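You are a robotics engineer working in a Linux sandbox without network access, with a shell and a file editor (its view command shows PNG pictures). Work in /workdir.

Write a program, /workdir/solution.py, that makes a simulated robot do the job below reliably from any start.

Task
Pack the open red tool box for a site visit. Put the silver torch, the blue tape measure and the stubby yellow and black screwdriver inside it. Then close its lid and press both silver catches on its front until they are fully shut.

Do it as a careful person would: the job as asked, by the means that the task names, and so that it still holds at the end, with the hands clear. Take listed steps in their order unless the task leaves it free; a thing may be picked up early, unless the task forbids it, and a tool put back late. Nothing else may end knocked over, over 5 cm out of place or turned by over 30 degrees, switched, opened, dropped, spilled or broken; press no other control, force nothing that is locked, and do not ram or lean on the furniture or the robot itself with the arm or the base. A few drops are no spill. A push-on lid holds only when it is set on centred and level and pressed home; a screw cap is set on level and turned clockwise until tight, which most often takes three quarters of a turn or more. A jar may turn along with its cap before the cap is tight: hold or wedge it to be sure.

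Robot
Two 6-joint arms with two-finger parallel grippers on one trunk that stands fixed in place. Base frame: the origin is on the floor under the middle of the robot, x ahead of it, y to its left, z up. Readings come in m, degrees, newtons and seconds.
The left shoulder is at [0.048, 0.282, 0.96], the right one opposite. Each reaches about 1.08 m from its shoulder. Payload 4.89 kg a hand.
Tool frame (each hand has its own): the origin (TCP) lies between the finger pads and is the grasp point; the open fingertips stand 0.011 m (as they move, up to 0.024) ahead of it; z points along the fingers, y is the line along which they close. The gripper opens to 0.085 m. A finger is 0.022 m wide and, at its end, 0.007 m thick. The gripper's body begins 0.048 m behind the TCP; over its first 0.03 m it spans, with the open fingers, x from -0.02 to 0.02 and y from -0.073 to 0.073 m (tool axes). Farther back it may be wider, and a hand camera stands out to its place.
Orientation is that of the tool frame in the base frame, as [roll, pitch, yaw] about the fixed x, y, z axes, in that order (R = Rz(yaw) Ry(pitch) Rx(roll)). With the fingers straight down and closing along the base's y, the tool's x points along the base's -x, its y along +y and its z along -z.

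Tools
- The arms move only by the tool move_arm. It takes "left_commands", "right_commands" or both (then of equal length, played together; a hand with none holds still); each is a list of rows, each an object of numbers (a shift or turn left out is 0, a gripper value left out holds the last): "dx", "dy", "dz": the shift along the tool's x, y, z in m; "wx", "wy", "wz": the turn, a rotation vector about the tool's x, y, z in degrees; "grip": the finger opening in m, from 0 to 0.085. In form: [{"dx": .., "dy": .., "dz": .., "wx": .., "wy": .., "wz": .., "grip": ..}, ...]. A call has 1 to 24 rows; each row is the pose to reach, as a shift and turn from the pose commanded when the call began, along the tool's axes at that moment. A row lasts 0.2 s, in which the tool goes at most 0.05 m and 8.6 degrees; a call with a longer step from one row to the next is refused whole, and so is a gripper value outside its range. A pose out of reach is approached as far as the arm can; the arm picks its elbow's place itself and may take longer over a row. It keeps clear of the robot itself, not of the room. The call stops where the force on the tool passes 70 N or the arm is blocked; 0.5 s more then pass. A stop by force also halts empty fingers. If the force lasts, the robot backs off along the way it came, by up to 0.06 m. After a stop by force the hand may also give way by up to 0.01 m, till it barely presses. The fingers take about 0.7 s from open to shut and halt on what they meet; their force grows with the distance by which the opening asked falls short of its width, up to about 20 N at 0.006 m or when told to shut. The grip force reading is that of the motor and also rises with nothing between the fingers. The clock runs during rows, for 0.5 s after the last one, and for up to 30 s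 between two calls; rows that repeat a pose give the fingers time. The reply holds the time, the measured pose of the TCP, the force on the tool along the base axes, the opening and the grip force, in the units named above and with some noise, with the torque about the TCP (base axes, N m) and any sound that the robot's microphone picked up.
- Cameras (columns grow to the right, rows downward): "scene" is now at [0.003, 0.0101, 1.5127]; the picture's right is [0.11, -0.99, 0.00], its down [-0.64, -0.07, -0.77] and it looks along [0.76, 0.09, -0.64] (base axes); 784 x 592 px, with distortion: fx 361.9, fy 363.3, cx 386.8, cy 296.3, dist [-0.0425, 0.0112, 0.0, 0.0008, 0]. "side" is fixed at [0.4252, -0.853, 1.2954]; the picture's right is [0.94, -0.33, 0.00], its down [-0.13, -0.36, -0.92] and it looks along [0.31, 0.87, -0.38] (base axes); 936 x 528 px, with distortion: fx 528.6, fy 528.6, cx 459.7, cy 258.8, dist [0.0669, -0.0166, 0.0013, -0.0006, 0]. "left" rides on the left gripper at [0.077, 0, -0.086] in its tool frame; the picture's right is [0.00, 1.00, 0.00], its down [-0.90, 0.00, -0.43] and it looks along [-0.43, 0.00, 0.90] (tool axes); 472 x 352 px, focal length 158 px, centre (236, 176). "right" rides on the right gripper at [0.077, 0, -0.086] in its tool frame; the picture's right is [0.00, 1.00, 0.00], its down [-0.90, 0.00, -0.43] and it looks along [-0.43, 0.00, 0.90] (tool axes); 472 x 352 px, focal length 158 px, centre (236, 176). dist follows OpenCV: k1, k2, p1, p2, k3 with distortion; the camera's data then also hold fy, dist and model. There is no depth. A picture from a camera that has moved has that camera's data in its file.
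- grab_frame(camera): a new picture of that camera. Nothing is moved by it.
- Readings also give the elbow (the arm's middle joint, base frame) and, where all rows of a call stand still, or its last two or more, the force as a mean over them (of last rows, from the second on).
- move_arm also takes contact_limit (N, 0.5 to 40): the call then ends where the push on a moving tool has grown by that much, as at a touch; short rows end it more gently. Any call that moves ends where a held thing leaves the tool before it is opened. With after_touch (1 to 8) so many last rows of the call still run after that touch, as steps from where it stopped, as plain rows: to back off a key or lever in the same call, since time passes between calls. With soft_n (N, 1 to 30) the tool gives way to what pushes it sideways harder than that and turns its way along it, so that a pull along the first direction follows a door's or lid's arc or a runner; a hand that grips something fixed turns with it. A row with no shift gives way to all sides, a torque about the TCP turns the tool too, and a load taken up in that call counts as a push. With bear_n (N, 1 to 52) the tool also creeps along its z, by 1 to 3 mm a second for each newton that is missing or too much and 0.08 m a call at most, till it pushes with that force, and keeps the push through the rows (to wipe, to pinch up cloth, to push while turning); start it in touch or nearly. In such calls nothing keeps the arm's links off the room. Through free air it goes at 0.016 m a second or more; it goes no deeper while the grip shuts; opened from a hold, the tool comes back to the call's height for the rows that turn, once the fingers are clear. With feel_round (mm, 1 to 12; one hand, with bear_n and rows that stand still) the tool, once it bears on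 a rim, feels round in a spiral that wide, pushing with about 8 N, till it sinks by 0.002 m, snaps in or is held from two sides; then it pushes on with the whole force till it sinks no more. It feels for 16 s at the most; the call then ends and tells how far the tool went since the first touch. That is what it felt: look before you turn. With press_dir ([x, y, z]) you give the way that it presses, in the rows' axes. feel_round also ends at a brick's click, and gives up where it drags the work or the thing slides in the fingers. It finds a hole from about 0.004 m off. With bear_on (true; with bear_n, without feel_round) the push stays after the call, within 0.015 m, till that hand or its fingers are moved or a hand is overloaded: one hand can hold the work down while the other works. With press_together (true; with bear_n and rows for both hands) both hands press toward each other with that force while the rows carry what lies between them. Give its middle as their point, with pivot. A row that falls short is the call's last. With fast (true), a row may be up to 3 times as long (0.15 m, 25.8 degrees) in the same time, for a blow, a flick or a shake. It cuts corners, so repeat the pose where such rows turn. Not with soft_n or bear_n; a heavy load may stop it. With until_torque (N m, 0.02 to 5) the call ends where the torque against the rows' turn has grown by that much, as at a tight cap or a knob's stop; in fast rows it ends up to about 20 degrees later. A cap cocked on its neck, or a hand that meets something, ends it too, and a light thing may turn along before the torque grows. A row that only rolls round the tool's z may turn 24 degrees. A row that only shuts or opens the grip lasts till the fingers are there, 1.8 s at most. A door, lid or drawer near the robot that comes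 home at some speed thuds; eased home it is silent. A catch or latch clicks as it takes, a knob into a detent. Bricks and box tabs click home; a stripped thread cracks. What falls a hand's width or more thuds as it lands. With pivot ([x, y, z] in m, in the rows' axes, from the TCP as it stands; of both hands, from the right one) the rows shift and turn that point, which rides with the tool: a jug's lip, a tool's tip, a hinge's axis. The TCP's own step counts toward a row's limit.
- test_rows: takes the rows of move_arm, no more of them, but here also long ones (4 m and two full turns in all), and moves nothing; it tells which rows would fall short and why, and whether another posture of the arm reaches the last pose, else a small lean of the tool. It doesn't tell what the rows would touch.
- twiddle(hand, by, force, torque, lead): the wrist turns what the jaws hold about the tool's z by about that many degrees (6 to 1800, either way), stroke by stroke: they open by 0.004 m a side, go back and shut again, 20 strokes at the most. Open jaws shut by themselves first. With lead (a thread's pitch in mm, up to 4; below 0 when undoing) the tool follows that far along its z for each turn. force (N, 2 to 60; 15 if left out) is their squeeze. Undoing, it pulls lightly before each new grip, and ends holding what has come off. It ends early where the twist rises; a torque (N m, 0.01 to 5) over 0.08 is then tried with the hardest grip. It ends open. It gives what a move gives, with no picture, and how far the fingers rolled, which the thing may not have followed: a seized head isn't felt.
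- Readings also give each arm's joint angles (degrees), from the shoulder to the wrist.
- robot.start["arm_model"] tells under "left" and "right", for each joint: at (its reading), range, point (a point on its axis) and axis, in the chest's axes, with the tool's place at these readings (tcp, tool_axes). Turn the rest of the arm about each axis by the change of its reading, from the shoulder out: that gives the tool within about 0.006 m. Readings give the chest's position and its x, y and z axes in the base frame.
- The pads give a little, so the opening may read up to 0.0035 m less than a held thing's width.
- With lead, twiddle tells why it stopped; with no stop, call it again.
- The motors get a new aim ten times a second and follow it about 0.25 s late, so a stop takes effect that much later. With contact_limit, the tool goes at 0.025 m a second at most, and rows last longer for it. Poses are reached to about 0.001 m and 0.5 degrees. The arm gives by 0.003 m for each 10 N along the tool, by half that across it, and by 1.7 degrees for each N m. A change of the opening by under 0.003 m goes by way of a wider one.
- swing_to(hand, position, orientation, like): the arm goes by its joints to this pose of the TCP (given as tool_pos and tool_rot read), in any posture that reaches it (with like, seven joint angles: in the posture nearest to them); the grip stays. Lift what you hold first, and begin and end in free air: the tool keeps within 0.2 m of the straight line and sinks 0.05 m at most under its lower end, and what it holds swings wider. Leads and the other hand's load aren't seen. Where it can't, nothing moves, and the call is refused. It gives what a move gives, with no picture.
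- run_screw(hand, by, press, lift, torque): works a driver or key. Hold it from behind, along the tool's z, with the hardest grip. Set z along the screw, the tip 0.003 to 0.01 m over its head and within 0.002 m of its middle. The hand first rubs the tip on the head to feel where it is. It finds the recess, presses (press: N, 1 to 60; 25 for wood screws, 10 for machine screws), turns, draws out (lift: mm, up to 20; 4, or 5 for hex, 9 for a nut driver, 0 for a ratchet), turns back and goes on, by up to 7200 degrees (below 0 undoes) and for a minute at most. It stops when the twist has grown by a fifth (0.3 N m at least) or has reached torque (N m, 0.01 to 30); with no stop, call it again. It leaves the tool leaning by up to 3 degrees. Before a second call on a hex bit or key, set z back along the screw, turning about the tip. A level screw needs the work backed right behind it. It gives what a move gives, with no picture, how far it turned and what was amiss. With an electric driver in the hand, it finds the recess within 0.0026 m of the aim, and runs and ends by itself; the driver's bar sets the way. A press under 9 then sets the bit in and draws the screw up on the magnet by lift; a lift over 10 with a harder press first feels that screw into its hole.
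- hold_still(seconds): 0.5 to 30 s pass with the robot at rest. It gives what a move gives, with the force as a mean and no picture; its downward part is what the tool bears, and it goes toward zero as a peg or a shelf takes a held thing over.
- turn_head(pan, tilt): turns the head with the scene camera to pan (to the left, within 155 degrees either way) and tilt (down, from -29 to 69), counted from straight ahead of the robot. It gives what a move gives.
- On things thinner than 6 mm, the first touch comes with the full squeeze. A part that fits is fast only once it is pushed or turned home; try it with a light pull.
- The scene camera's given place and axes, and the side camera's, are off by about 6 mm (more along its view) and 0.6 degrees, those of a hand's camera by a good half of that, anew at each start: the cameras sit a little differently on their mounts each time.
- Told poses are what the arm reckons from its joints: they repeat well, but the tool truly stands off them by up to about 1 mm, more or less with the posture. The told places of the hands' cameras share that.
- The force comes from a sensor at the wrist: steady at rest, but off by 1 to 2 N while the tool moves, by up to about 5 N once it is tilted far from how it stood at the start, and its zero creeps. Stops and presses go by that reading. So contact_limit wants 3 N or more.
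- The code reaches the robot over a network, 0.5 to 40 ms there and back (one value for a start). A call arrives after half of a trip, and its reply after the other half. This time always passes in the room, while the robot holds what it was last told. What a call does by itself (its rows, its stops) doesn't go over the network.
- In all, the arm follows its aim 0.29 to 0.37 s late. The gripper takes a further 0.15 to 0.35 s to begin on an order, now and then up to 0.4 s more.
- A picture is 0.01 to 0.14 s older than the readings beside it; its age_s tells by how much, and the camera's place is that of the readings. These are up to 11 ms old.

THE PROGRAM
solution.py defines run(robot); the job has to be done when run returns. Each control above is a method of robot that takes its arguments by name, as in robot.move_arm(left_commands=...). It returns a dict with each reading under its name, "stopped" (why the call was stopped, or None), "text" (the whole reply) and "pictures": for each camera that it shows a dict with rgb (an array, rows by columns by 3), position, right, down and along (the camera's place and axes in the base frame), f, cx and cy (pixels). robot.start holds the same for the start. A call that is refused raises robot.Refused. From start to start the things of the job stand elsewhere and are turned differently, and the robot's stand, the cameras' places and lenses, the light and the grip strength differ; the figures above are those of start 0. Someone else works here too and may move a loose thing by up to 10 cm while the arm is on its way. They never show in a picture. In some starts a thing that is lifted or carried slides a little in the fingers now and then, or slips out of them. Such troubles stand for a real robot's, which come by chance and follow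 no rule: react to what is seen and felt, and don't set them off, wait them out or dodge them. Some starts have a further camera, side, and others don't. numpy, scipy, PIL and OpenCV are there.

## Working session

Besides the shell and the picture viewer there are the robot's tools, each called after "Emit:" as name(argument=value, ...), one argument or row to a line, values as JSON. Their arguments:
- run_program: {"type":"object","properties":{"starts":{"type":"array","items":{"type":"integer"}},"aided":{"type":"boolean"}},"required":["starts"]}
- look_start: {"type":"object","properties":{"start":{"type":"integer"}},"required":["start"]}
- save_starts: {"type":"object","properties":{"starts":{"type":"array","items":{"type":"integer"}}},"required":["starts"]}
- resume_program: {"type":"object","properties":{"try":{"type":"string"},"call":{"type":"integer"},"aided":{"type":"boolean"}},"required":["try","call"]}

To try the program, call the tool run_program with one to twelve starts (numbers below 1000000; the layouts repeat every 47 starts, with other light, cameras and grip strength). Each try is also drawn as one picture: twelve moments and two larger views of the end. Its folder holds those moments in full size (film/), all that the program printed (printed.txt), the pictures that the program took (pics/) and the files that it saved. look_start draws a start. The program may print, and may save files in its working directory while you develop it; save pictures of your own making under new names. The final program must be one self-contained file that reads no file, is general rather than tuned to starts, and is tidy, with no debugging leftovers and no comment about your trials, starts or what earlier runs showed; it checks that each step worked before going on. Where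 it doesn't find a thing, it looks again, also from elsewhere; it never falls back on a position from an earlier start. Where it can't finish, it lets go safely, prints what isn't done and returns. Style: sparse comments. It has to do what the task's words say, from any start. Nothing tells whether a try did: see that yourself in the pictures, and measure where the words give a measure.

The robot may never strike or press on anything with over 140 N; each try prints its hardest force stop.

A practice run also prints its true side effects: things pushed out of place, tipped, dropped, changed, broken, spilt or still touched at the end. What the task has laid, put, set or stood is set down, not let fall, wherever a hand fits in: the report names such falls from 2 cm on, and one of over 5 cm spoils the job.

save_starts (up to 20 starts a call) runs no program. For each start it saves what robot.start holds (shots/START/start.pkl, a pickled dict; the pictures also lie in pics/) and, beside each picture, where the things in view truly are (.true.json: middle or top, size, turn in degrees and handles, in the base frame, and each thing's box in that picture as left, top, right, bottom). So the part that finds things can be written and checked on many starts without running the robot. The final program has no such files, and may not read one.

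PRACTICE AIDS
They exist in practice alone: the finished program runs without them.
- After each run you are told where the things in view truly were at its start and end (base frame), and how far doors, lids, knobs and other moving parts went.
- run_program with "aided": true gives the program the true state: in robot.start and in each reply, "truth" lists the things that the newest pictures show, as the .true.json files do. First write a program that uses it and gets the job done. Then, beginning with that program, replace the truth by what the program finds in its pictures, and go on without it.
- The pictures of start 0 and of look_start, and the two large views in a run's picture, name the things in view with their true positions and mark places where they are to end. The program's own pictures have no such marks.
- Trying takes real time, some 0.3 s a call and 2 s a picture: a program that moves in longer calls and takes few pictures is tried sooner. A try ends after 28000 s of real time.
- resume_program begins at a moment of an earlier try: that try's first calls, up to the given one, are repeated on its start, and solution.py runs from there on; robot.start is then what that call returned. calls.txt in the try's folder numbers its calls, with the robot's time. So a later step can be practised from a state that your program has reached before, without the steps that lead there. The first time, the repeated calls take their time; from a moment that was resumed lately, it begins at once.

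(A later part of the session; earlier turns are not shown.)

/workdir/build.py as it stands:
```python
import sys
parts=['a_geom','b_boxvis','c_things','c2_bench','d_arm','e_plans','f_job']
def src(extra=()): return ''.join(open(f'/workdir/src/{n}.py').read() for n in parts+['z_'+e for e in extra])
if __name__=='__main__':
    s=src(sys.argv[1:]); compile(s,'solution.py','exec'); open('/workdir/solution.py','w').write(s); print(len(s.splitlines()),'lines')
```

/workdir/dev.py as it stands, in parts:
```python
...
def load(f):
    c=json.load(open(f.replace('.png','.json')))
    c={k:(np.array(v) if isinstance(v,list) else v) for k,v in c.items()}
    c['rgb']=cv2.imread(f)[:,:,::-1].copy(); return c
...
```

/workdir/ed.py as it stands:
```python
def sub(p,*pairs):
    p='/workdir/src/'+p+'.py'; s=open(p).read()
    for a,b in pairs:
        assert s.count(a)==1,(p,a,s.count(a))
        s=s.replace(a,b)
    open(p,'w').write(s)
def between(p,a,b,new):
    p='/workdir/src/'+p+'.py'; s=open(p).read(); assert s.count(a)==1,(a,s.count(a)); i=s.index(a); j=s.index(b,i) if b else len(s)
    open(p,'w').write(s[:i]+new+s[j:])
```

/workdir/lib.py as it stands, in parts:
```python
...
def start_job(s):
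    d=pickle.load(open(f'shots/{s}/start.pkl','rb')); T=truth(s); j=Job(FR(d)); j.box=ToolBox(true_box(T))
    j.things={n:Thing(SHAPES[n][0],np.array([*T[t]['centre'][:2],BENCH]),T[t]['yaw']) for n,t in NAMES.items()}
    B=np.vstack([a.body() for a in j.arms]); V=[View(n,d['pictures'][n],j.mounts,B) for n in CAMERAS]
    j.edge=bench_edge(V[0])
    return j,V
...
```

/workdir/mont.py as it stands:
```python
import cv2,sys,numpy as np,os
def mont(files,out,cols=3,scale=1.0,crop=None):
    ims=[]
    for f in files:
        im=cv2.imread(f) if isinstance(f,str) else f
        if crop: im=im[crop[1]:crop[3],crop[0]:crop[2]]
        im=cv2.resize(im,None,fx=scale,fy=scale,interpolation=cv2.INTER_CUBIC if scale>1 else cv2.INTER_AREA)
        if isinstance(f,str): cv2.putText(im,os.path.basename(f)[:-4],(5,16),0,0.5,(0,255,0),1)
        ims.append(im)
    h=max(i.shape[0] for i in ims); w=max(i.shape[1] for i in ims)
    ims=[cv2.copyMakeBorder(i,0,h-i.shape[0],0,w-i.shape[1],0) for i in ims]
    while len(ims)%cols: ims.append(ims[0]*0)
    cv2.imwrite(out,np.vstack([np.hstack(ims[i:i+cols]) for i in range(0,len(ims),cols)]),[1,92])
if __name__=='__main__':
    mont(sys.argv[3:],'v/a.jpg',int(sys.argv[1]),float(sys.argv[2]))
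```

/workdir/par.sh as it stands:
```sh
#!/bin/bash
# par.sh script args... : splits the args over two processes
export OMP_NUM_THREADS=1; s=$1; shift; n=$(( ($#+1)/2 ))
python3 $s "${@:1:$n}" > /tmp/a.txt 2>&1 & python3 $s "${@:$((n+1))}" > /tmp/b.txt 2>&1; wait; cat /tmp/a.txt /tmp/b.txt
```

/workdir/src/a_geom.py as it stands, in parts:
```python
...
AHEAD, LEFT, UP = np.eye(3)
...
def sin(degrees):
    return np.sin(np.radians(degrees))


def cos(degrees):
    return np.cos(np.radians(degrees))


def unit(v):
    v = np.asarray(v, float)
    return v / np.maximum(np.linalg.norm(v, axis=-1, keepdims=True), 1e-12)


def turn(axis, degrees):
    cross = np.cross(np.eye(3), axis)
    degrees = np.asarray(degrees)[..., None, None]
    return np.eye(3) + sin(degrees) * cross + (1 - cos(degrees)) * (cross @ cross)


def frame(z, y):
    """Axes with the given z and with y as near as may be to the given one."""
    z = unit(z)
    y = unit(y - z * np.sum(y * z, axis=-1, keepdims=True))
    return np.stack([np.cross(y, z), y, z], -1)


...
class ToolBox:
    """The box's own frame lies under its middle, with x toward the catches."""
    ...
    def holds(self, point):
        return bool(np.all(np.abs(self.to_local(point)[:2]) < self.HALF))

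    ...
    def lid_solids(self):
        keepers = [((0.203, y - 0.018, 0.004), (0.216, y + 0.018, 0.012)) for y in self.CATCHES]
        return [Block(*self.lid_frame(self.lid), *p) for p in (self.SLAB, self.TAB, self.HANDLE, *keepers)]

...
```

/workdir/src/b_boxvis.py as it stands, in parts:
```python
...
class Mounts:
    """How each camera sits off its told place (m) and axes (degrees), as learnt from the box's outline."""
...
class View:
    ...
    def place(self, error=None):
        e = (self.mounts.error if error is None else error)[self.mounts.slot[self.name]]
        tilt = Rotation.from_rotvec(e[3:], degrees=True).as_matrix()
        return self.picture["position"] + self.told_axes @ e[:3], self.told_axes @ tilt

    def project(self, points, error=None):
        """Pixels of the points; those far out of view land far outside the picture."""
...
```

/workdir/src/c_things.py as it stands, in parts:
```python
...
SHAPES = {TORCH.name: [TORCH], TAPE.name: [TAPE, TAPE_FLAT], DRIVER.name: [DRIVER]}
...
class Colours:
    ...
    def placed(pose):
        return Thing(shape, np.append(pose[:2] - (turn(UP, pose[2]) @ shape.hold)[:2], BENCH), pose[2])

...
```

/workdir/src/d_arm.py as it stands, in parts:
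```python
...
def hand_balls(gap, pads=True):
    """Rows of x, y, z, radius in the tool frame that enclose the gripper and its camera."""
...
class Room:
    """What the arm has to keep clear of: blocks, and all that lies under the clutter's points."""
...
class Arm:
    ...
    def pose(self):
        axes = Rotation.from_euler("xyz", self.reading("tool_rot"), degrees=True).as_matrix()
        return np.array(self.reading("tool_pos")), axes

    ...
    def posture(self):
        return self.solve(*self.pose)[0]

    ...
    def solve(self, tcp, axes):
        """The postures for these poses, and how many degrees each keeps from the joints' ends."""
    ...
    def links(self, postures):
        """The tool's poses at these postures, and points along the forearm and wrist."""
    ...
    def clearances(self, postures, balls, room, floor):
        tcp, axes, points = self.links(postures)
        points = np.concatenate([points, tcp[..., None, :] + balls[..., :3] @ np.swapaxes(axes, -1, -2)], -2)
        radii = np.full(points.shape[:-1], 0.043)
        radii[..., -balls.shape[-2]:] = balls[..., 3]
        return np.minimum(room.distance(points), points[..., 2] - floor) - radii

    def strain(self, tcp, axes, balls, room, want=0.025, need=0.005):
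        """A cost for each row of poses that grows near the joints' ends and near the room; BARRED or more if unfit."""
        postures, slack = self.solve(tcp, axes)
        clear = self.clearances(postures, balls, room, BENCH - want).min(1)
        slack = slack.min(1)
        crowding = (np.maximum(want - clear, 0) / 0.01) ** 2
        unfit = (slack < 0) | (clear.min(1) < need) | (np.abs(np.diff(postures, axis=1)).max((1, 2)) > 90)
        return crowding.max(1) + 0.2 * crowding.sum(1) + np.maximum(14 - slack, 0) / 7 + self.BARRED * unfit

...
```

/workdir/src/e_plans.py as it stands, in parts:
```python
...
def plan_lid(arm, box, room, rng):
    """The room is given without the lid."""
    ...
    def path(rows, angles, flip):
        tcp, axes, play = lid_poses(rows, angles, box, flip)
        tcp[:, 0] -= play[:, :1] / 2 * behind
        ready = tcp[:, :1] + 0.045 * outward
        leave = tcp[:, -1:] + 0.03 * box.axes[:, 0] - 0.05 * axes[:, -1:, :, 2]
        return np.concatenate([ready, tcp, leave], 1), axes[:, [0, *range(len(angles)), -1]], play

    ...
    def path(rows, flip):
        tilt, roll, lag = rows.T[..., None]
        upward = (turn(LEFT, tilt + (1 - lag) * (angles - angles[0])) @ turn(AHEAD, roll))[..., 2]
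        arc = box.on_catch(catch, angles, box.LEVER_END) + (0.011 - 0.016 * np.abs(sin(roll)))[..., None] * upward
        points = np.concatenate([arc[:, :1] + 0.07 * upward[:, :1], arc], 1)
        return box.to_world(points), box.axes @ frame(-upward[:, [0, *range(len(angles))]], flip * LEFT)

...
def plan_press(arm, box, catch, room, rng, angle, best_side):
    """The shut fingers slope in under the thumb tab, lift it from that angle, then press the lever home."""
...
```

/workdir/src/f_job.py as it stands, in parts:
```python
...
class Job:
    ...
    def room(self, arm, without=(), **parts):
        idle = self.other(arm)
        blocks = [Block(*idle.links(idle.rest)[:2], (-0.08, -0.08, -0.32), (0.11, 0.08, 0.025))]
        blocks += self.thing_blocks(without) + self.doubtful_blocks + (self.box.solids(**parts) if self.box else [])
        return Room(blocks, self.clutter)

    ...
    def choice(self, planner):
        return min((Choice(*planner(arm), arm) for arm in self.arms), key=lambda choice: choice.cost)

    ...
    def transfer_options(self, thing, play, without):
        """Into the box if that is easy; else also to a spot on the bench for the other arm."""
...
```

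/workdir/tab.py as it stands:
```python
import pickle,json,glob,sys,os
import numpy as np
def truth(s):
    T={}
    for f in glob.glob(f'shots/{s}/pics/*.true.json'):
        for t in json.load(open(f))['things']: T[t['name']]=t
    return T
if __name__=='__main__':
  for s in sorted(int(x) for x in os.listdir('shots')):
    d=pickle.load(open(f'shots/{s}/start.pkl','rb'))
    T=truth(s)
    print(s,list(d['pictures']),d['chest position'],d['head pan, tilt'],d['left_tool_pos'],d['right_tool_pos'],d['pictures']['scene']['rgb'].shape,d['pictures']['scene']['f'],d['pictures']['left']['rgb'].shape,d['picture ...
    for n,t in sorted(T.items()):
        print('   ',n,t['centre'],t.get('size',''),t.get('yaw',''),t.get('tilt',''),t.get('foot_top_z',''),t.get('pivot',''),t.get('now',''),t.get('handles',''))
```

```bash
cd /workdir && export OMP_NUM_THREADS=1 && cat > t1.py <<'E'
from lib import *
j,_=start_job(14); arm=j.arms[0]
arm.reply={'left_tool_pos':[0.6868,0.0879,0.7462],'left_tool_rot':[160.9,-9.0,37.1],'left_finger_gap':0.036,'left_elbow':[0.3452,0.3339,1.263]}
print(j.box.pose,arm.posture,arm.base)
box=j.box
tcp,axes,pts=arm.links(arm.posture); H=hand_balls(0.036)
for n,b in zip(('slab','tab','handle','k1','k2'),box.lid_solids()):
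    c=arm.clearances(arm.posture,H,Room([b]),0)*1e3; i=np.argsort(c)[:4]; print(n,[(int(k),round(c[k])) for k in i])
print(len(pts),len(H)); print('model elbow',arm.base+arm.UPPER*(turn(UP,arm.posture[0])@turn(LEFT,arm.posture[1]))[:,2])
B=np.vstack([np.insert(pts,3,0.043,axis=1),np.c_[tcp+H[:,:3]@axes.T,H[:,3]]])
out=[]
for f,n in (('108_scene','scene'),('111_side','side'),('110_right','right')):
    v=View(n,load(f'runs/025_start1001/pics/{f}.png'),Mounts()); k=4 if n!='right' else 8
    im=cv2.resize(v.rgb[...,::-1].astype(np.uint8),None,fx=k,fy=k,interpolation=cv2.INTER_CUBIC)
    for b in list(B[6:20])+list(B[-3:]):
        e=unit(b[:3]-v.place()[0]); A=frame(e,UP); ring=b[:3]+b[3]*np.array([A@(cos(a),sin(a),0) for a in range(0,360,15)])
        cv2.polylines(im,[((v.project(ring)+.5)*k).astype(np.int32)],True,(0,255,0),1)
    c=((v.project(pts[13]-0.05*UP)+.5)*k).astype(int); im=np.pad(im,((400,400),(400,400),(0,0)))
    out.append(im[c[1]+70:c[1]+730,c[0]+100:c[0]+700])
cv2.imwrite('v/t.png',np.hstack(out))
E
python3 t1.py
```

```text
[  0.78   0.09 -99.45] [-15.4   44.45 101.96 -20.53  -4.7  128.16] [0.06 0.42 0.96]
slab [(11, 11), (12, 13), (13, 17), (10, 28)]
tab [(49, 173), (48, 176), (47, 184), (46, 195)]
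handle [(41, 103), (42, 122), (46, 126), (47, 127)]
k1 [(41, 255), (48, 277), (47, 278), (42, 279)]
k2 [(12, 110), (10, 110), (11, 111), (9, 115)]
20 30
model elbow [0.35 0.34 1.26]Traceback (most recent call last):
  File "/workdir/t1.py", line 13, in <module>
    v=View(n,load(f'runs/025_start1001/pics/{f}.png'),Mounts()); k=4 if n!='right' else 8
  File "<string>", line 167, in __init__
  File "<string>", line 190, in cover
  File "<string>", line 171, in place
KeyError: 'side'
```

View /workdir/v/t.png

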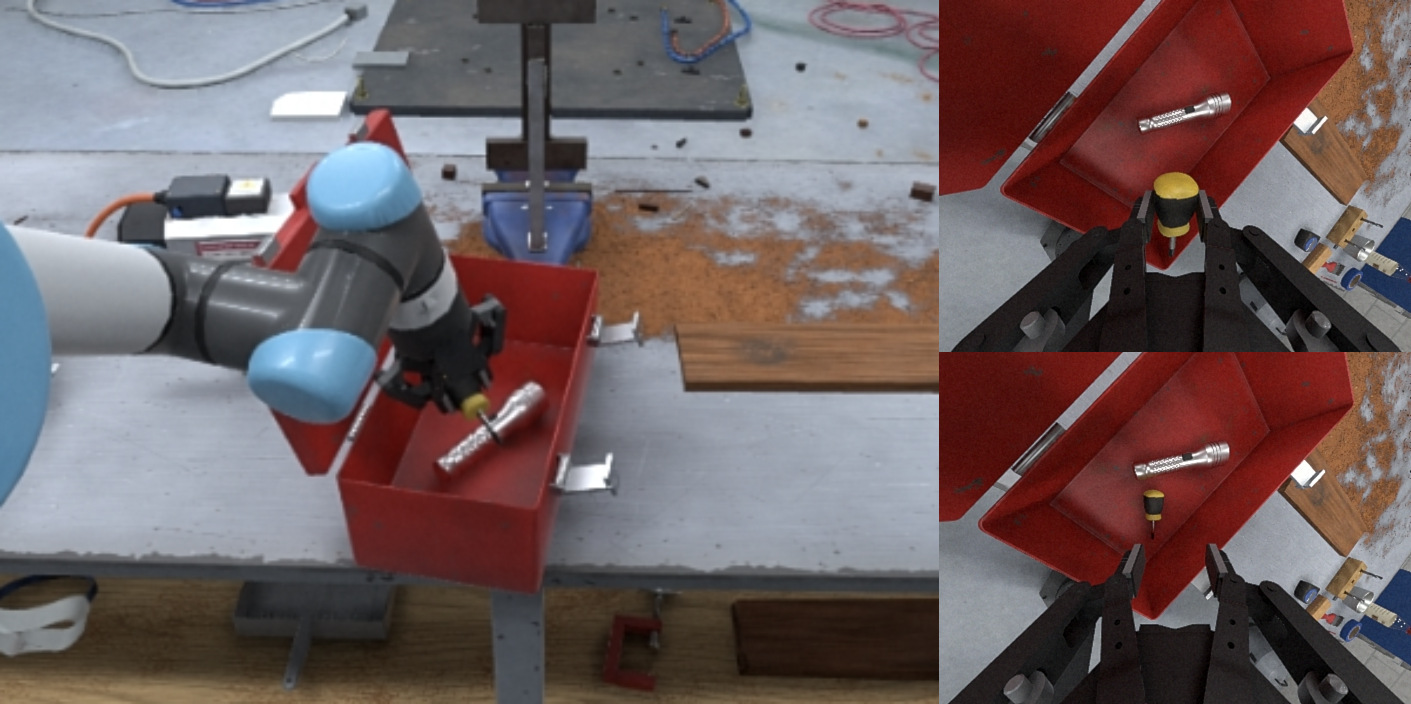

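```bash
cd /workdir && export OMP_NUM_THREADS=1 && sed -i "s/v=View(n,load/v=View('scene',load/" t1.py && python3 t1.py | tail -1
```

```text
model elbow [0.35 0.34 1.26]
```

View /workdir/v/t.png

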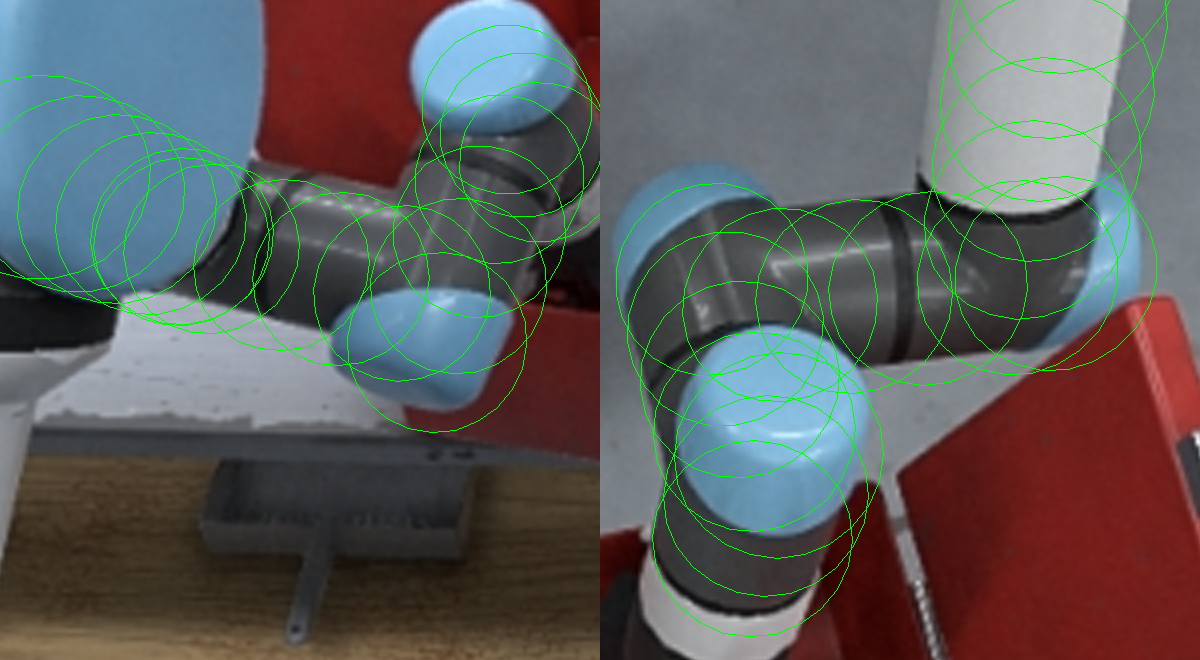

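```bash
cd /workdir && export OMP_NUM_THREADS=1 && ls shots | sort -n | tr '\n' ' ' && cat > trad.py <<'E'
import sys,build
r=sys.argv[1]; _s=build.src
build.src=lambda extra=():_s(extra).replace("np.full(points.shape[:-1], 0.043)",f"np.full(points.shape[:-1], {r})")
from lib import *
for s in sorted(int(x) for x in os.listdir('shots') if int(x)<34):
    j,V=start_job(s); j.wide_views=lambda:V; o=f'{s:2d} yaw {j.box.pose[2]:4.0f}'
    for n in SHAPES:
        for hop in range(2):
            th=j.things[n]
            c,arm,plan=min(j.transfer_options(th,0.028,[n]),key=lambda x:x[0])
            o+=f' {n[:2]}{arm.side[0].upper()}{c:.0f}'; j.things[n]=plan.placed
            if j.box.holds(plan.placed.spot): break
    o+=f' | lid {j.choice(lambda arm: plan_lid(arm,j.box,j.room(arm,lid=False),j.rng)).cost:.0f}'
    j.box=ToolBox(j.box.pose,0)
    for y in ToolBox.CATCHES: o+=f' pr {j.choice(lambda arm: plan_press(arm,j.box,y,j.room(arm,skip_catch=y),j.rng,70,0)).cost:.0f}'
    print(o,flush=True)
E
(timeout 560 python3 trad.py 0.043 > /tmp/r43.txt 2>&1 &  timeout 560 python3 trad.py 0.056 > /tmp/r56.txt 2>&1; wait); echo; paste /tmp/r43.txt /tmp/r56.txt | expand -t 72
```

```text
0 1 2 3 4 5 6 7 8 9 10 11 12 13 14 15 16 17 18 19 20 21 22 23 24 25 26 27 28 29 30 31 32 33 
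 0 yaw  180 toR0 taR1 scL0 | lid 4 pr 0 pr 0                             0 yaw  180 toR0 taR1 scL2 | lid 4 pr 0 pr 0
 1 yaw   84 toR6 toL0 taR6 taL0 scL1 | lid 0 pr 0 pr 0                   1 yaw   84 toR6 toL0 taR7 taL1 scL3 | lid 0 pr 0 pr 0
 2 yaw  180 toR0 taR0 scL0 | lid 3 pr 0 pr 0                             2 yaw  180 toR0 taR1 scL0 | lid 3 pr 0 pr 0
 3 yaw  180 toR0 taR2 scL1 | lid 3 pr 0 pr 0                             3 yaw  180 toR0 taR2 scL1 | lid 3 pr 0 pr 0
 4 yaw  169 toR0 taR1 scL1 | lid 2 pr 0 pr 0                             4 yaw  169 toR0 taR0 scL0 | lid 2 pr 0 pr 0
 5 yaw  180 toR2 taR1 scL0 | lid 5 pr 0 pr 0                             5 yaw  180 toR2 taR1 scL1 | lid 5 pr 0 pr 0
 6 yaw -177 toR0 taR0 scL1 | lid 1 pr 0 pr 0                             6 yaw -177 toR0 taR0 scL1 | lid 1 pr 0 pr 0
 7 yaw   -5 toR0 taR1 scL2 | lid 3 pr 6 pr 3                             7 yaw   -5 toR1 taR1 scL5 | lid 3 pr 6 pr 3
 8 yaw  118 toR4 taR2 scL0 | lid 0 pr 0 pr 0                             8 yaw  118 toR5 taR14 scL0 | lid 0 pr 0 pr 0
 9 yaw   86 toR8 toL0 taR7 taL0 scL1 | lid 0 pr 0 pr 0                   9 yaw   86 toR11 toL0 taR7 taL0 scL2 | lid 0 pr 0 pr 0
10 yaw    7 toR1 taR1 scL2 | lid 1 pr 2 pr 3                            10 yaw    7 toR2 taR3 scL2 | lid 1 pr 2 pr 3
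11 yaw  -99 toR0 taR1 scL5 | lid 0 pr 0 pr 0                            11 yaw  -99 toR0 taR3 scL10 | lid 0 pr 0 pr 0
12 yaw   81 toR12 toL0 taR10 taL1 scL0 | lid 1 pr 0 pr 0                12 yaw   81 toR117 toL0 taR11 taL1 scL1 | lid 1 pr 0 pr 0
13 yaw  -88 toR0 taR1 scL7 scR1 | lid 0 pr 0 pr 0                       13 yaw  -88 toR0 taR1 scL8 scR2 | lid 0 pr 0 pr 0
14 yaw  -99 toR0 taR3 scL7 | lid 0 pr 0 pr 0                            14 yaw  -99 toR0 taR2 scL8 | lid 0 pr 0 pr 0
15 yaw   -5 toR1 taR2 scL6 | lid 1 pr 3 pr 2                            15 yaw   -5 toR1 taR3 scL5 | lid 1 pr 3 pr 2
16 yaw -176 toR0 taR1 scL1 | lid 3 pr 0 pr 0                            16 yaw -176 toR0 taR1 scL1 | lid 3 pr 0 pr 0
17 yaw  -74 toR0 taR0 scL8 scR1 | lid 1 pr 0 pr 0                       17 yaw  -74 toR0 taR1 scL9 scR2 | lid 1 pr 0 pr 0
18 yaw    5 toR2 taR1 scL0 | lid 1 pr 2 pr 3                            18 yaw    5 toR2 taR1 scL2 | lid 1 pr 2 pr 3
19 yaw  180 toR0 taR1 scL1 | lid 2 pr 0 pr 0                            19 yaw  180 toR0 taR1 scL1 | lid 2 pr 0 pr 0
20 yaw  180 toR0 taR1 scL0 | lid 3 pr 0 pr 0                            20 yaw  180 toR0 taR1 scL1 | lid 3 pr 0 pr 0
21 yaw -175 toR0 taR0 scL2 | lid 1 pr 0 pr 0                            21 yaw -175 toR0 taR2 scL2 | lid 1 pr 0 pr 0
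22 yaw  -74 toR0 taR0 scL6 scR0 | lid 0 pr 0 pr 0                       22 yaw  -74 toR0 taR1 scL8 scR2 | lid 0 pr 0 pr 0
23 yaw   81 toR6 toL0 taR6 taL0 scL0 | lid 0 pr 0 pr 0                  23 yaw   81 toR6 toL0 taR6 taL0 scL0 | lid 0 pr 0 pr 0
24 yaw    0 toR1 taR2 scL2 | lid 2 pr 3 pr 4                            24 yaw    0 toR4 taR3 scL3 | lid 2 pr 3 pr 4
25 yaw    4 toR1 taR1 scL1 | lid 1 pr 2 pr 2                            25 yaw    4 toR1 taR1 scL1 | lid 1 pr 2 pr 2
26 yaw    0 toR1 taR0 scL1 | lid 2 pr 3 pr 3                            26 yaw    0 toR2 taR1 scL1 | lid 2 pr 3 pr 3
27 yaw   93 toR12 toL0 taR9 taL1 scL0 | lid 1 pr 0 pr 0                 27 yaw   93 toR14 toL0 taR9 taL0 scL1 | lid 1 pr 0 pr 0
28 yaw   -2 toR0 taR0 scL1 | lid 1 pr 2 pr 2                            28 yaw   -2 toR0 taR1 scL2 | lid 1 pr 2 pr 2
29 yaw  -79 toR0 taR0 scL21 scR9 | lid 1 pr 0 pr 0                      29 yaw  -79 toR0 taR1 scL12 scR7 | lid 1 pr 0 pr 0
30 yaw  166 toR0 taR1 scL0 | lid 1 pr 0 pr 0                            30 yaw  166 toR0 taR1 scL0 | lid 1 pr 0 pr 0
31 yaw   89 toR6 toL0 taR6 taL0 scL2 | lid 1 pr 0 pr 0                  31 yaw   89 toR7 toL0 taR8 taL2 scL2 | lid 1 pr 0 pr 0
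32 yaw -173 toR0 taR1 scL1 | lid 2 pr 0 pr 0                            32 yaw -173 toR0 taR1 scL1 | lid 2 pr 0 pr 0
33 yaw -178 toR0 taR0 scL1 | lid 2 pr 0 pr 0                            33 yaw -178 toR0 taR0 scL1 | lid 2 pr 0 pr 0
```

```bash
cd /workdir && export OMP_NUM_THREADS=1 && python3 - <<'E'
from ed import sub
sub('d_arm',("""        crowding = (np.maximum(want - clear, 0) / 0.01) ** 2
""","""        lacking = want - clear
        lacking[:, :-balls.shape[-2]] += 0.015  # A touch by the links is not felt, so they want more room.
        crowding = (np.maximum(lacking, 0) / 0.01) ** 2
"""))
E
cat > trad.py <<'E'
from lib import *
for s in map(int,sys.argv[1:]):
  for seed in range(2):
    j,V=start_job(s); j.rng=np.random.default_rng(seed); j.wide_views=lambda:V; o=f'{s:2d} yaw {j.box.pose[2]:4.0f}'
    for n in SHAPES:
        for hop in range(2):
            th=j.things[n]
            c,arm,plan=min(j.transfer_options(th,0.028,[n]),key=lambda x:x[0])
            cl=min(arm.clearances(arm.solve(np.linspace(a[0],b[0],10),np.tile(a[1],(10,1,1)))[0],hand_balls(0.04),j.room(arm,[n]),0)[:,:20].min() for a,b in ((plan.grasp,plan.above),(plan.place,plan.over)))
            o+=f' {n[:2]}{arm.side[0].upper()}{c:.0f}({cl*1e3:.0f})'; j.things[n]=plan.placed
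            if j.box.holds(plan.placed.spot): break
    print(o,flush=True)
E
./par.sh trad.py 12 9 11 14 8 24 29 27 13 7 15 17; python3 build.py
```

```text
12 yaw   81 toR18(28) toL0(94) taR12(38) taL1(57) scL1(73)
12 yaw   81 toR28(29) toL0(87) taR10(33) taL1(64) scL0(86)
 9 yaw   86 toR10(32) toL0(94) taR7(36) taL1(80) scL3(88)
 9 yaw   86 toR10(31) toL0(100) taR7(34) taL0(92) scL0(108)
11 yaw  -99 toR0(95) taR2(42) scL7(42) scR0(92)
11 yaw  -99 toR0(96) taR1(54) scL7(64) scR0(97)
14 yaw  -99 toR0(92) taR1(38) scL8(76) scR2(101)
14 yaw  -99 toR0(95) taR1(43) scL6(78) scR1(107)
 8 yaw  118 toR7(29) taR15(59) taL7(97) scL0(94)
 8 yaw  118 toR7(33) taR5(30) scL0(94)
24 yaw    0 toR3(34) taR5(24) scL2(32)
24 yaw    0 toR2(37) taR2(35) scL1(38)
29 yaw  -79 toR0(74) taR1(120) scL14(35) scR12(24)
29 yaw  -79 toR0(82) taR1(117) scL18(52) scR113(41)
27 yaw   93 toR14(37) toL0(99) taR9(56) taL1(109) scL1(65)
27 yaw   93 toR16(30) toL0(92) taR8(45) taL1(106) scL1(55)
13 yaw  -88 toR0(95) taR1(110) scL7(40) scR1(48)
13 yaw  -88 toR0(94) taR0(118) scL6(40) scR1(57)
 7 yaw   -5 toR1(36) taR2(34) scL2(33)
 7 yaw   -5 toR1(35) taR1(36) scL2(33)
15 yaw   -5 toR2(36) taR4(28) scL10(24)
15 yaw   -5 toR1(39) taR3(30) scL6(24)
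17 yaw  -74 toR0(93) taR0(108) scL8(37) scR1(57)
17 yaw  -74 toR0(97) taR1(80) scL9(40) scR1(54)
1482 lines
```

Emit:
run_program(
  starts=[2033,2035,2097,2095,2029,2083],
)

```text
start 2033: the program ran to its end; ended at 426 s after 197 calls; force stops 0; side effects: none; picture: runs/026_start2033/film.png
truly, at the start (base frame, m): torch middle [0.704, -0.279, 0.732], turned 58.0 degrees; tool box middle [0.814, 0.028, 0.777], turned 171.0 degrees; tape measure middle [0.797, -0.423, 0.743], turned 65.0 degrees; stubby screwdriver middle [0.83, 0.36, 0.726], turned 79.0 degrees; tool box lid middle [0.789, -0.121, 0.942], turned to 105.0 degrees (shut 0.0, open 105.0); left tool box catch middle [0.955, 0.142, 0.812], turned to 70.0 degrees (shut 0.0, open 70.0); right tool box catch middle [0.718, 0.182, 0.812], turned to 70.0 degrees (shut 0.0, open 70.0)
truly, at the end (base frame, m): torch middle [0.814, 0.02, 0.736], turned -173.0 degrees; tool box middle [0.814, 0.027, 0.777], turned 171.0 degrees; tape measure middle [0.942, -0.037, 0.747], turned 129.0 degrees; stubby screwdriver middle [0.688, 0.045, 0.73], turned 22.0 degrees; tool box lid middle [0.813, 0.021, 0.859], turned to -0.0 degrees (shut 0.0, open 105.0); left tool box catch middle [0.95, 0.117, 0.843], turned to 0.0 degrees (shut 0.0, open 70.0); right tool box catch middle [0.714, 0.156, 0.843], turned to 0.0 degrees (shut 0.0, open 70.0)
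truly, parts that move: tool box lid turns from 0 (shut) to 105 (open) degrees: 105 at the start, -0 to 105 on the way, -0 at the end; left tool box catch turns from 0 (shut) to 70 (open) degrees: 70 at the start, -0 to 70 on the way, 0 at the end; right tool box catch turns from 0 (shut) to 70 (open) degrees: 70 at the start, 0 to 70 on the way, 0 at the end; emergency stop button slides from 0 (shut) to 8 (open) mm: 0 at the start, 0 to 0 on the way, 0 at the end; speed dial turns from 0 (shut) to 260 (open) degrees: 0 at the start, 0 to 0 on the way, 0 at the end; sliding vice jaw slides from -78 (shut) to 32 (open) mm: 0 at the start, 0 to 0 on the way, 0 at the end; spindle collet turns from 0 (shut) to 360 (open) degrees: 0 at the start, 0 to 0 on the way, 0 at the end; vice handle turns from 0 (shut) to -360 (open) degrees: -0.7 at the start, -0.7 to -0.7 on the way, -0.7 at the end
no clear way for the right arm
Done.

start 2035: the program ran to its end; ended at 362 s after 171 calls; force stops 0; side effects: none; picture: runs/026_start2035/film.png
truly, at the start (base frame, m): torch middle [0.736, -0.402, 0.732], turned -66.0 degrees; tool box middle [0.78, 0.081, 0.777], turned -9.0 degrees; tape measure middle [0.642, -0.492, 0.743], turned -92.0 degrees; stubby screwdriver middle [0.744, 0.425, 0.726], turned -139.0 degrees; tool box lid middle [0.805, 0.23, 0.942], turned to 105.0 degrees (shut 0.0, open 105.0); left tool box catch middle [0.639, -0.033, 0.812], turned to 70.0 degrees (shut 0.0, open 70.0); right tool box catch middle [0.876, -0.073, 0.812], turned to 70.0 degrees (shut 0.0, open 70.0)
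truly, at the end (base frame, m): torch middle [0.786, 0.081, 0.736], turned -160.0 degrees; tool box middle [0.78, 0.081, 0.777], turned -10.0 degrees; tape measure middle [0.712, 0.13, 0.747], turned 36.0 degrees; stubby screwdriver middle [0.638, 0.069, 0.73], turned -146.0 degrees; tool box lid middle [0.781, 0.087, 0.859], turned to -0.0 degrees (shut 0.0, open 105.0); left tool box catch middle [0.643, -0.008, 0.843], turned to 0.0 degrees (shut 0.0, open 70.0); right tool box catch middle [0.88, -0.048, 0.843], turned to 0.0 degrees (shut 0.0, open 70.0)
truly, parts that move: tool box lid turns from 0 (shut) to 105 (open) degrees: 105 at the start, -0 to 105 on the way, -0 at the end; left tool box catch turns from 0 (shut) to 70 (open) degrees: 70 at the start, 0 to 70 on the way, 0 at the end; right tool box catch turns from 0 (shut) to 70 (open) degrees: 70 at the start, -0 to 70 on the way, 0 at the end; vice handle turns from 0 (shut) to -360 (open) degrees: -0.7 at the start, -0.7 to -0.7 on the way, -0.7 at the end; sliding vice jaw slides from -78 (shut) to 32 (open) mm: 0 at the start, 0 to 0 on the way, 0 at the end; spindle collet turns from 0 (shut) to 360 (open) degrees: 0 at the start, 0 to 0 on the way, 0 at the end; emergency stop button slides from 0 (shut) to 8 (open) mm: 0 at the start, 0 to 0 on the way, 0 at the end; speed dial turns from 0 (shut) to 260 (open) degrees: 0 at the start, 0 to 0 on the way, 0 at the end
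the tape measure has moved
Done.

start 2097: the program ran to its end; ended at 395 s after 181 calls; force stops 0; side effects: none; picture: runs/026_start2097/film.png
truly, at the start (base frame, m): torch middle [0.753, -0.224, 0.732], turned -155.0 degrees; tool box middle [0.821, 0.106, 0.777], turned 11.0 degrees; tape measure middle [0.871, -0.435, 0.743], turned 3.0 degrees; stubby screwdriver middle [0.727, 0.443, 0.726], turned 141.0 degrees; tool box lid middle [0.791, 0.254, 0.942], turned to 105.0 degrees (shut 0.0, open 105.0); left tool box catch middle [0.731, -0.051, 0.812], turned to 70.0 degrees (shut 0.0, open 70.0); right tool box catch middle [0.966, -0.003, 0.812], turned to 70.0 degrees (shut 0.0, open 70.0)
truly, at the end (base frame, m): torch middle [0.823, 0.117, 0.736], turned -140.0 degrees; tool box middle [0.821, 0.106, 0.777], turned 12.0 degrees; tape measure middle [0.686, 0.117, 0.747], turned -25.0 degrees; stubby screwdriver middle [0.921, 0.091, 0.73], turned -21.0 degrees; tool box lid middle [0.82, 0.112, 0.859], turned to -0.0 degrees (shut 0.0, open 105.0); left tool box catch middle [0.726, -0.027, 0.843], turned to 0.0 degrees (shut 0.0, open 70.0); right tool box catch middle [0.961, 0.021, 0.843], turned to 0.0 degrees (shut 0.0, open 70.0)
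truly, parts that move: tool box lid turns from 0 (shut) to 105 (open) degrees: 105 at the start, -0 to 105 on the way, -0 at the end; left tool box catch turns from 0 (shut) to 70 (open) degrees: 70 at the start, -0 to 70 on the way, 0 at the end; right tool box catch turns from 0 (shut) to 70 (open) degrees: 70 at the start, -0 to 70 on the way, 0 at the end; vice handle turns from 0 (shut) to -360 (open) degrees: -0.7 at the start, -0.7 to -0.7 on the way, -0.7 at the end; sliding vice jaw slides from -78 (shut) to 32 (open) mm: 0 at the start, 0 to 0 on the way, 0 at the end; spindle collet turns from 0 (shut) to 360 (open) degrees: 0 at the start, 0 to 0 on the way, 0 at the end; emergency stop button slides from 0 (shut) to 8 (open) mm: 0 at the start, 0 to 0 on the way, 0 at the end; speed dial turns from 0 (shut) to 260 (open) degrees: 0 at the start, 0 to 0 on the way, 0 at the end
the tape measure slipped out of the fingers
Done.

start 2095: the program ran to its end; ended at 758 s after 241 calls; force stops 0; side effects: none; picture: runs/026_start2095/film.png
truly, at the start (base frame, m): torch middle [0.743, -0.283, 0.732], turned 178.0 degrees; tool box middle [0.803, 0.061, 0.777], turned -177.0 degrees; tape measure middle [0.846, -0.2, 0.743], turned -31.0 degrees; stubby screwdriver middle [0.861, 0.335, 0.726], turned 70.0 degrees; tool box lid middle [0.81, -0.09, 0.942], turned to 105.0 degrees (shut 0.0, open 105.0); left tool box catch middle [0.916, 0.203, 0.812], turned to 70.0 degrees (shut 0.0, open 70.0); right tool box catch middle [0.676, 0.191, 0.812], turned to 70.0 degrees (shut 0.0, open 70.0)
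truly, at the end (base frame, m): torch middle [0.801, 0.045, 0.736], turned 33.0 degrees; tool box middle [0.803, 0.061, 0.777], turned -177.0 degrees; tape measure middle [0.674, 0.036, 0.747], turned -139.0 degrees; stubby screwdriver middle [1.019, 0.233, 0.726], turned -27.0 degrees; tool box lid middle [0.81, -0.09, 0.942], turned to 105.0 degrees (shut 0.0, open 105.0); left tool box catch middle [0.916, 0.203, 0.812], turned to 70.0 degrees (shut 0.0, open 70.0); right tool box catch middle [0.676, 0.191, 0.812], turned to 70.0 degrees (shut 0.0, open 70.0)
truly, parts that move: tool box lid turns from 0 (shut) to 105 (open) degrees: 105 at the start, 105 to 105 on the way, 105 at the end; left tool box catch turns from 0 (shut) to 70 (open) degrees: 70 at the start, 70 to 70 on the way, 70 at the end; right tool box catch turns from 0 (shut) to 70 (open) degrees: 70 at the start, 70 to 70 on the way, 70 at the end; vice handle turns from 0 (shut) to -360 (open) degrees: -0.7 at the start, -0.7 to -0.7 on the way, -0.7 at the end; emergency stop button slides from 0 (shut) to 8 (open) mm: 0 at the start, 0 to 0 on the way, 0 at the end; spindle collet turns from 0 (shut) to 360 (open) degrees: 0 at the start, 0 to 0 on the way, 0 at the end; speed dial turns from 0 (shut) to 260 (open) degrees: 0 at the start, 0 to 0 on the way, 0 at the end; sliding vice jaw slides from -78 (shut) to 32 (open) mm: 0 at the start, 0 to 0 on the way, 0 at the end
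the tape measure slipped out of the fingers
the screwdriver slipped out of the fingers
found no safe way to move the screwdriver
found no safe way to move the screwdriver
found no safe way to move the screwdriver
found no safe way to move the screwdriver
found no safe way to move the screwdriver
found no safe way to move the screwdriver
found no safe way to move the screwdriver
gave up on the screwdriver
Not done: pack the screwdriver, close the lid, shut catch 1, shut catch 2

start 2029: the program ran to its end; ended at 516 s after 200 calls; force stops 0; side effects: none; picture: runs/026_start2029/film.png
truly, at the start (base frame, m): torch middle [0.651, -0.215, 0.732], turned -62.0 degrees; tool box middle [0.762, 0.11, 0.777], turned -153.0 degrees; tape measure middle [0.821, -0.432, 0.743], turned -97.0 degrees; stubby screwdriver middle [0.685, 0.481, 0.726], turned 7.0 degrees; tool box lid middle [0.831, -0.024, 0.942], turned to 105.0 degrees (shut 0.0, open 105.0); left tool box catch middle [0.806, 0.286, 0.812], turned to 70.0 degrees (shut 0.0, open 70.0); right tool box catch middle [0.593, 0.175, 0.812], turned to 70.0 degrees (shut 0.0, open 70.0)
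truly, at the end (base frame, m): torch middle [0.758, 0.108, 0.736], turned 48.0 degrees; tool box middle [0.762, 0.11, 0.777], turned -153.0 degrees; tape measure middle [0.905, -0.395, 0.746], turned -66.0 degrees; stubby screwdriver middle [0.876, 0.166, 0.73], turned -130.0 degrees; tool box lid middle [0.831, -0.024, 0.942], turned to 105.0 degrees (shut 0.0, open 105.0); left tool box catch middle [0.806, 0.286, 0.812], turned to 70.0 degrees (shut 0.0, open 70.0); right tool box catch middle [0.593, 0.175, 0.812], turned to 70.0 degrees (shut 0.0, open 70.0)
truly, parts that move: tool box lid turns from 0 (shut) to 105 (open) degrees: 105 at the start, 105 to 105 on the way, 105 at the end; left tool box catch turns from 0 (shut) to 70 (open) degrees: 70 at the start, 70 to 70 on the way, 70 at the end; right tool box catch turns from 0 (shut) to 70 (open) degrees: 70 at the start, 70 to 70 on the way, 70 at the end; vice handle turns from 0 (shut) to -360 (open) degrees: -0.7 at the start, -0.7 to -0.7 on the way, -0.7 at the end; sliding vice jaw slides from -78 (shut) to 32 (open) mm: 0 at the start, 0 to 0 on the way, 0 at the end; emergency stop button slides from 0 (shut) to 8 (open) mm: 0 at the start, 0 to 0 on the way, 0 at the end; speed dial turns from 0 (shut) to 260 (open) degrees: 0 at the start, 0 to 0 on the way, 0 at the end; run switch turns from 0 (shut) to 70 (open) degrees: 0 at the start, 0 to 0 on the way, 0 at the end
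the tape measure slipped out of the fingers
found no safe way to move the tape measure
found no safe way to move the tape measure
found no safe way to move the tape measure
found no safe way to move the tape measure
found no safe way to move the tape measure
found no safe way to move the tape measure
found no safe way to move the tape measure
gave up on the tape measure
Not done: pack the tape measure, close the lid, shut catch 1, shut catch 2

start 2083: the program ran to its end; ended at 301 s after 139 calls; force stops 0; side effects: none; picture: runs/026_start2083/film.png
truly, at the start (base frame, m): torch middle [0.664, -0.339, 0.732], turned 174.0 degrees; tool box middle [0.712, 0.232, 0.777], turned 85.0 degrees; tape measure middle [0.722, -0.424, 0.743], turned 122.0 degrees; stubby screwdriver middle [0.794, 0.654, 0.726], turned 115.0 degrees; tool box lid middle [0.562, 0.246, 0.942], turned to 105.0 degrees (shut 0.0, open 105.0); left tool box catch middle [0.837, 0.101, 0.812], turned to 70.0 degrees (shut 0.0, open 70.0); right tool box catch middle [0.858, 0.34, 0.812], turned to 70.0 degrees (shut 0.0, open 70.0)
truly, at the end (base frame, m): torch middle [0.672, 0.237, 0.736], turned -84.0 degrees; tool box middle [0.712, 0.232, 0.777], turned 85.0 degrees; tape measure middle [0.711, 0.097, 0.747], turned 131.0 degrees; stubby screwdriver middle [0.666, 0.354, 0.73], turned -152.0 degrees; tool box lid middle [0.706, 0.233, 0.859], turned to -0.0 degrees (shut 0.0, open 105.0); left tool box catch middle [0.812, 0.103, 0.843], turned to 0.0 degrees (shut 0.0, open 70.0); right tool box catch middle [0.833, 0.342, 0.843], turned to 0.0 degrees (shut 0.0, open 70.0)
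truly, parts that move: tool box lid turns from 0 (shut) to 105 (open) degrees: 105 at the start, -0 to 105 on the way, -0 at the end; left tool box catch turns from 0 (shut) to 70 (open) degrees: 70 at the start, -0 to 70 on the way, 0 at the end; right tool box catch turns from 0 (shut) to 70 (open) degrees: 70 at the start, -0 to 70 on the way, 0 at the end; vice handle turns from 0 (shut) to -360 (open) degrees: -0.7 at the start, -0.7 to -0.7 on the way, -0.7 at the end; sliding vice jaw slides from -78 (shut) to 32 (open) mm: 0 at the start, 0 to 0 on the way, 0 at the end; emergency stop button slides from 0 (shut) to 8 (open) mm: 0 at the start, 0 to 0 on the way, 0 at the end; speed dial turns from 0 (shut) to 260 (open) degrees: 0 at the start, 0 to 0 on the way, 0 at the end; run switch turns from 0 (shut) to 70 (open) degrees: 0 at the start, 0 to 0 on the way, 0 at the end
Done.
```

```bash
cd /workdir && ls runs/026_start2095/pics/*.png | tail -14 | xargs -n1 basename | tr '\n' ' '; echo; ls runs/026_start2029/pics/*.png | tail -14 | xargs -n1 basename | tr '\n' ' '; python3 - <<'E'
import cv2,glob,numpy as np,os
rows=[]
for r in ('026_start2095','026_start2029'):
    F=sorted(glob.glob(f'runs/{r}/pics/*.png')); n=[int(os.path.basename(f)[:3]) for f in F]
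    i=[i for i in range(3,len(F)) if 'scene' in F[i] and n[i-1]==n[i]-1 and n[i-2]==n[i]-3][-1]
    print(F[i-3:i+1])
    rows.append(np.hstack([cv2.resize(cv2.imread(F[i-3]),(708,528)),cv2.resize(cv2.imread([f for f in F if 'scene' in f][-1])[130:460,200:700],(800,528))]))
cv2.imwrite('v/t.png',np.vstack(rows))
E
```

```text
251_right.png 253_left.png 255_left.png 257_left.png 258_scene.png 260_scene.png 261_left.png 262_right.png 263_scene.png 264_left.png 265_right.png 266_scene.png 267_left.png 268_right.png 
208_right.png 210_right.png 212_right.png 214_right.png 215_scene.png 217_scene.png 218_left.png 219_right.png 220_scene.png 221_left.png 222_right.png 223_scene.png 224_left.png 225_right.png ['runs/026_start2095/pics/253_left.png', 'runs/026_start2095/pics/255_left.png', 'runs/026_start2095/pics/257_left.png', 'runs/026_start2095/pics/258_scene.png']
['runs/026_start2029/pics/210_right.png', 'runs/026_start2029/pics/212_right.png', 'runs/026_start2029/pics/214_right.png', 'runs/026_start2029/pics/215_scene.png']
```

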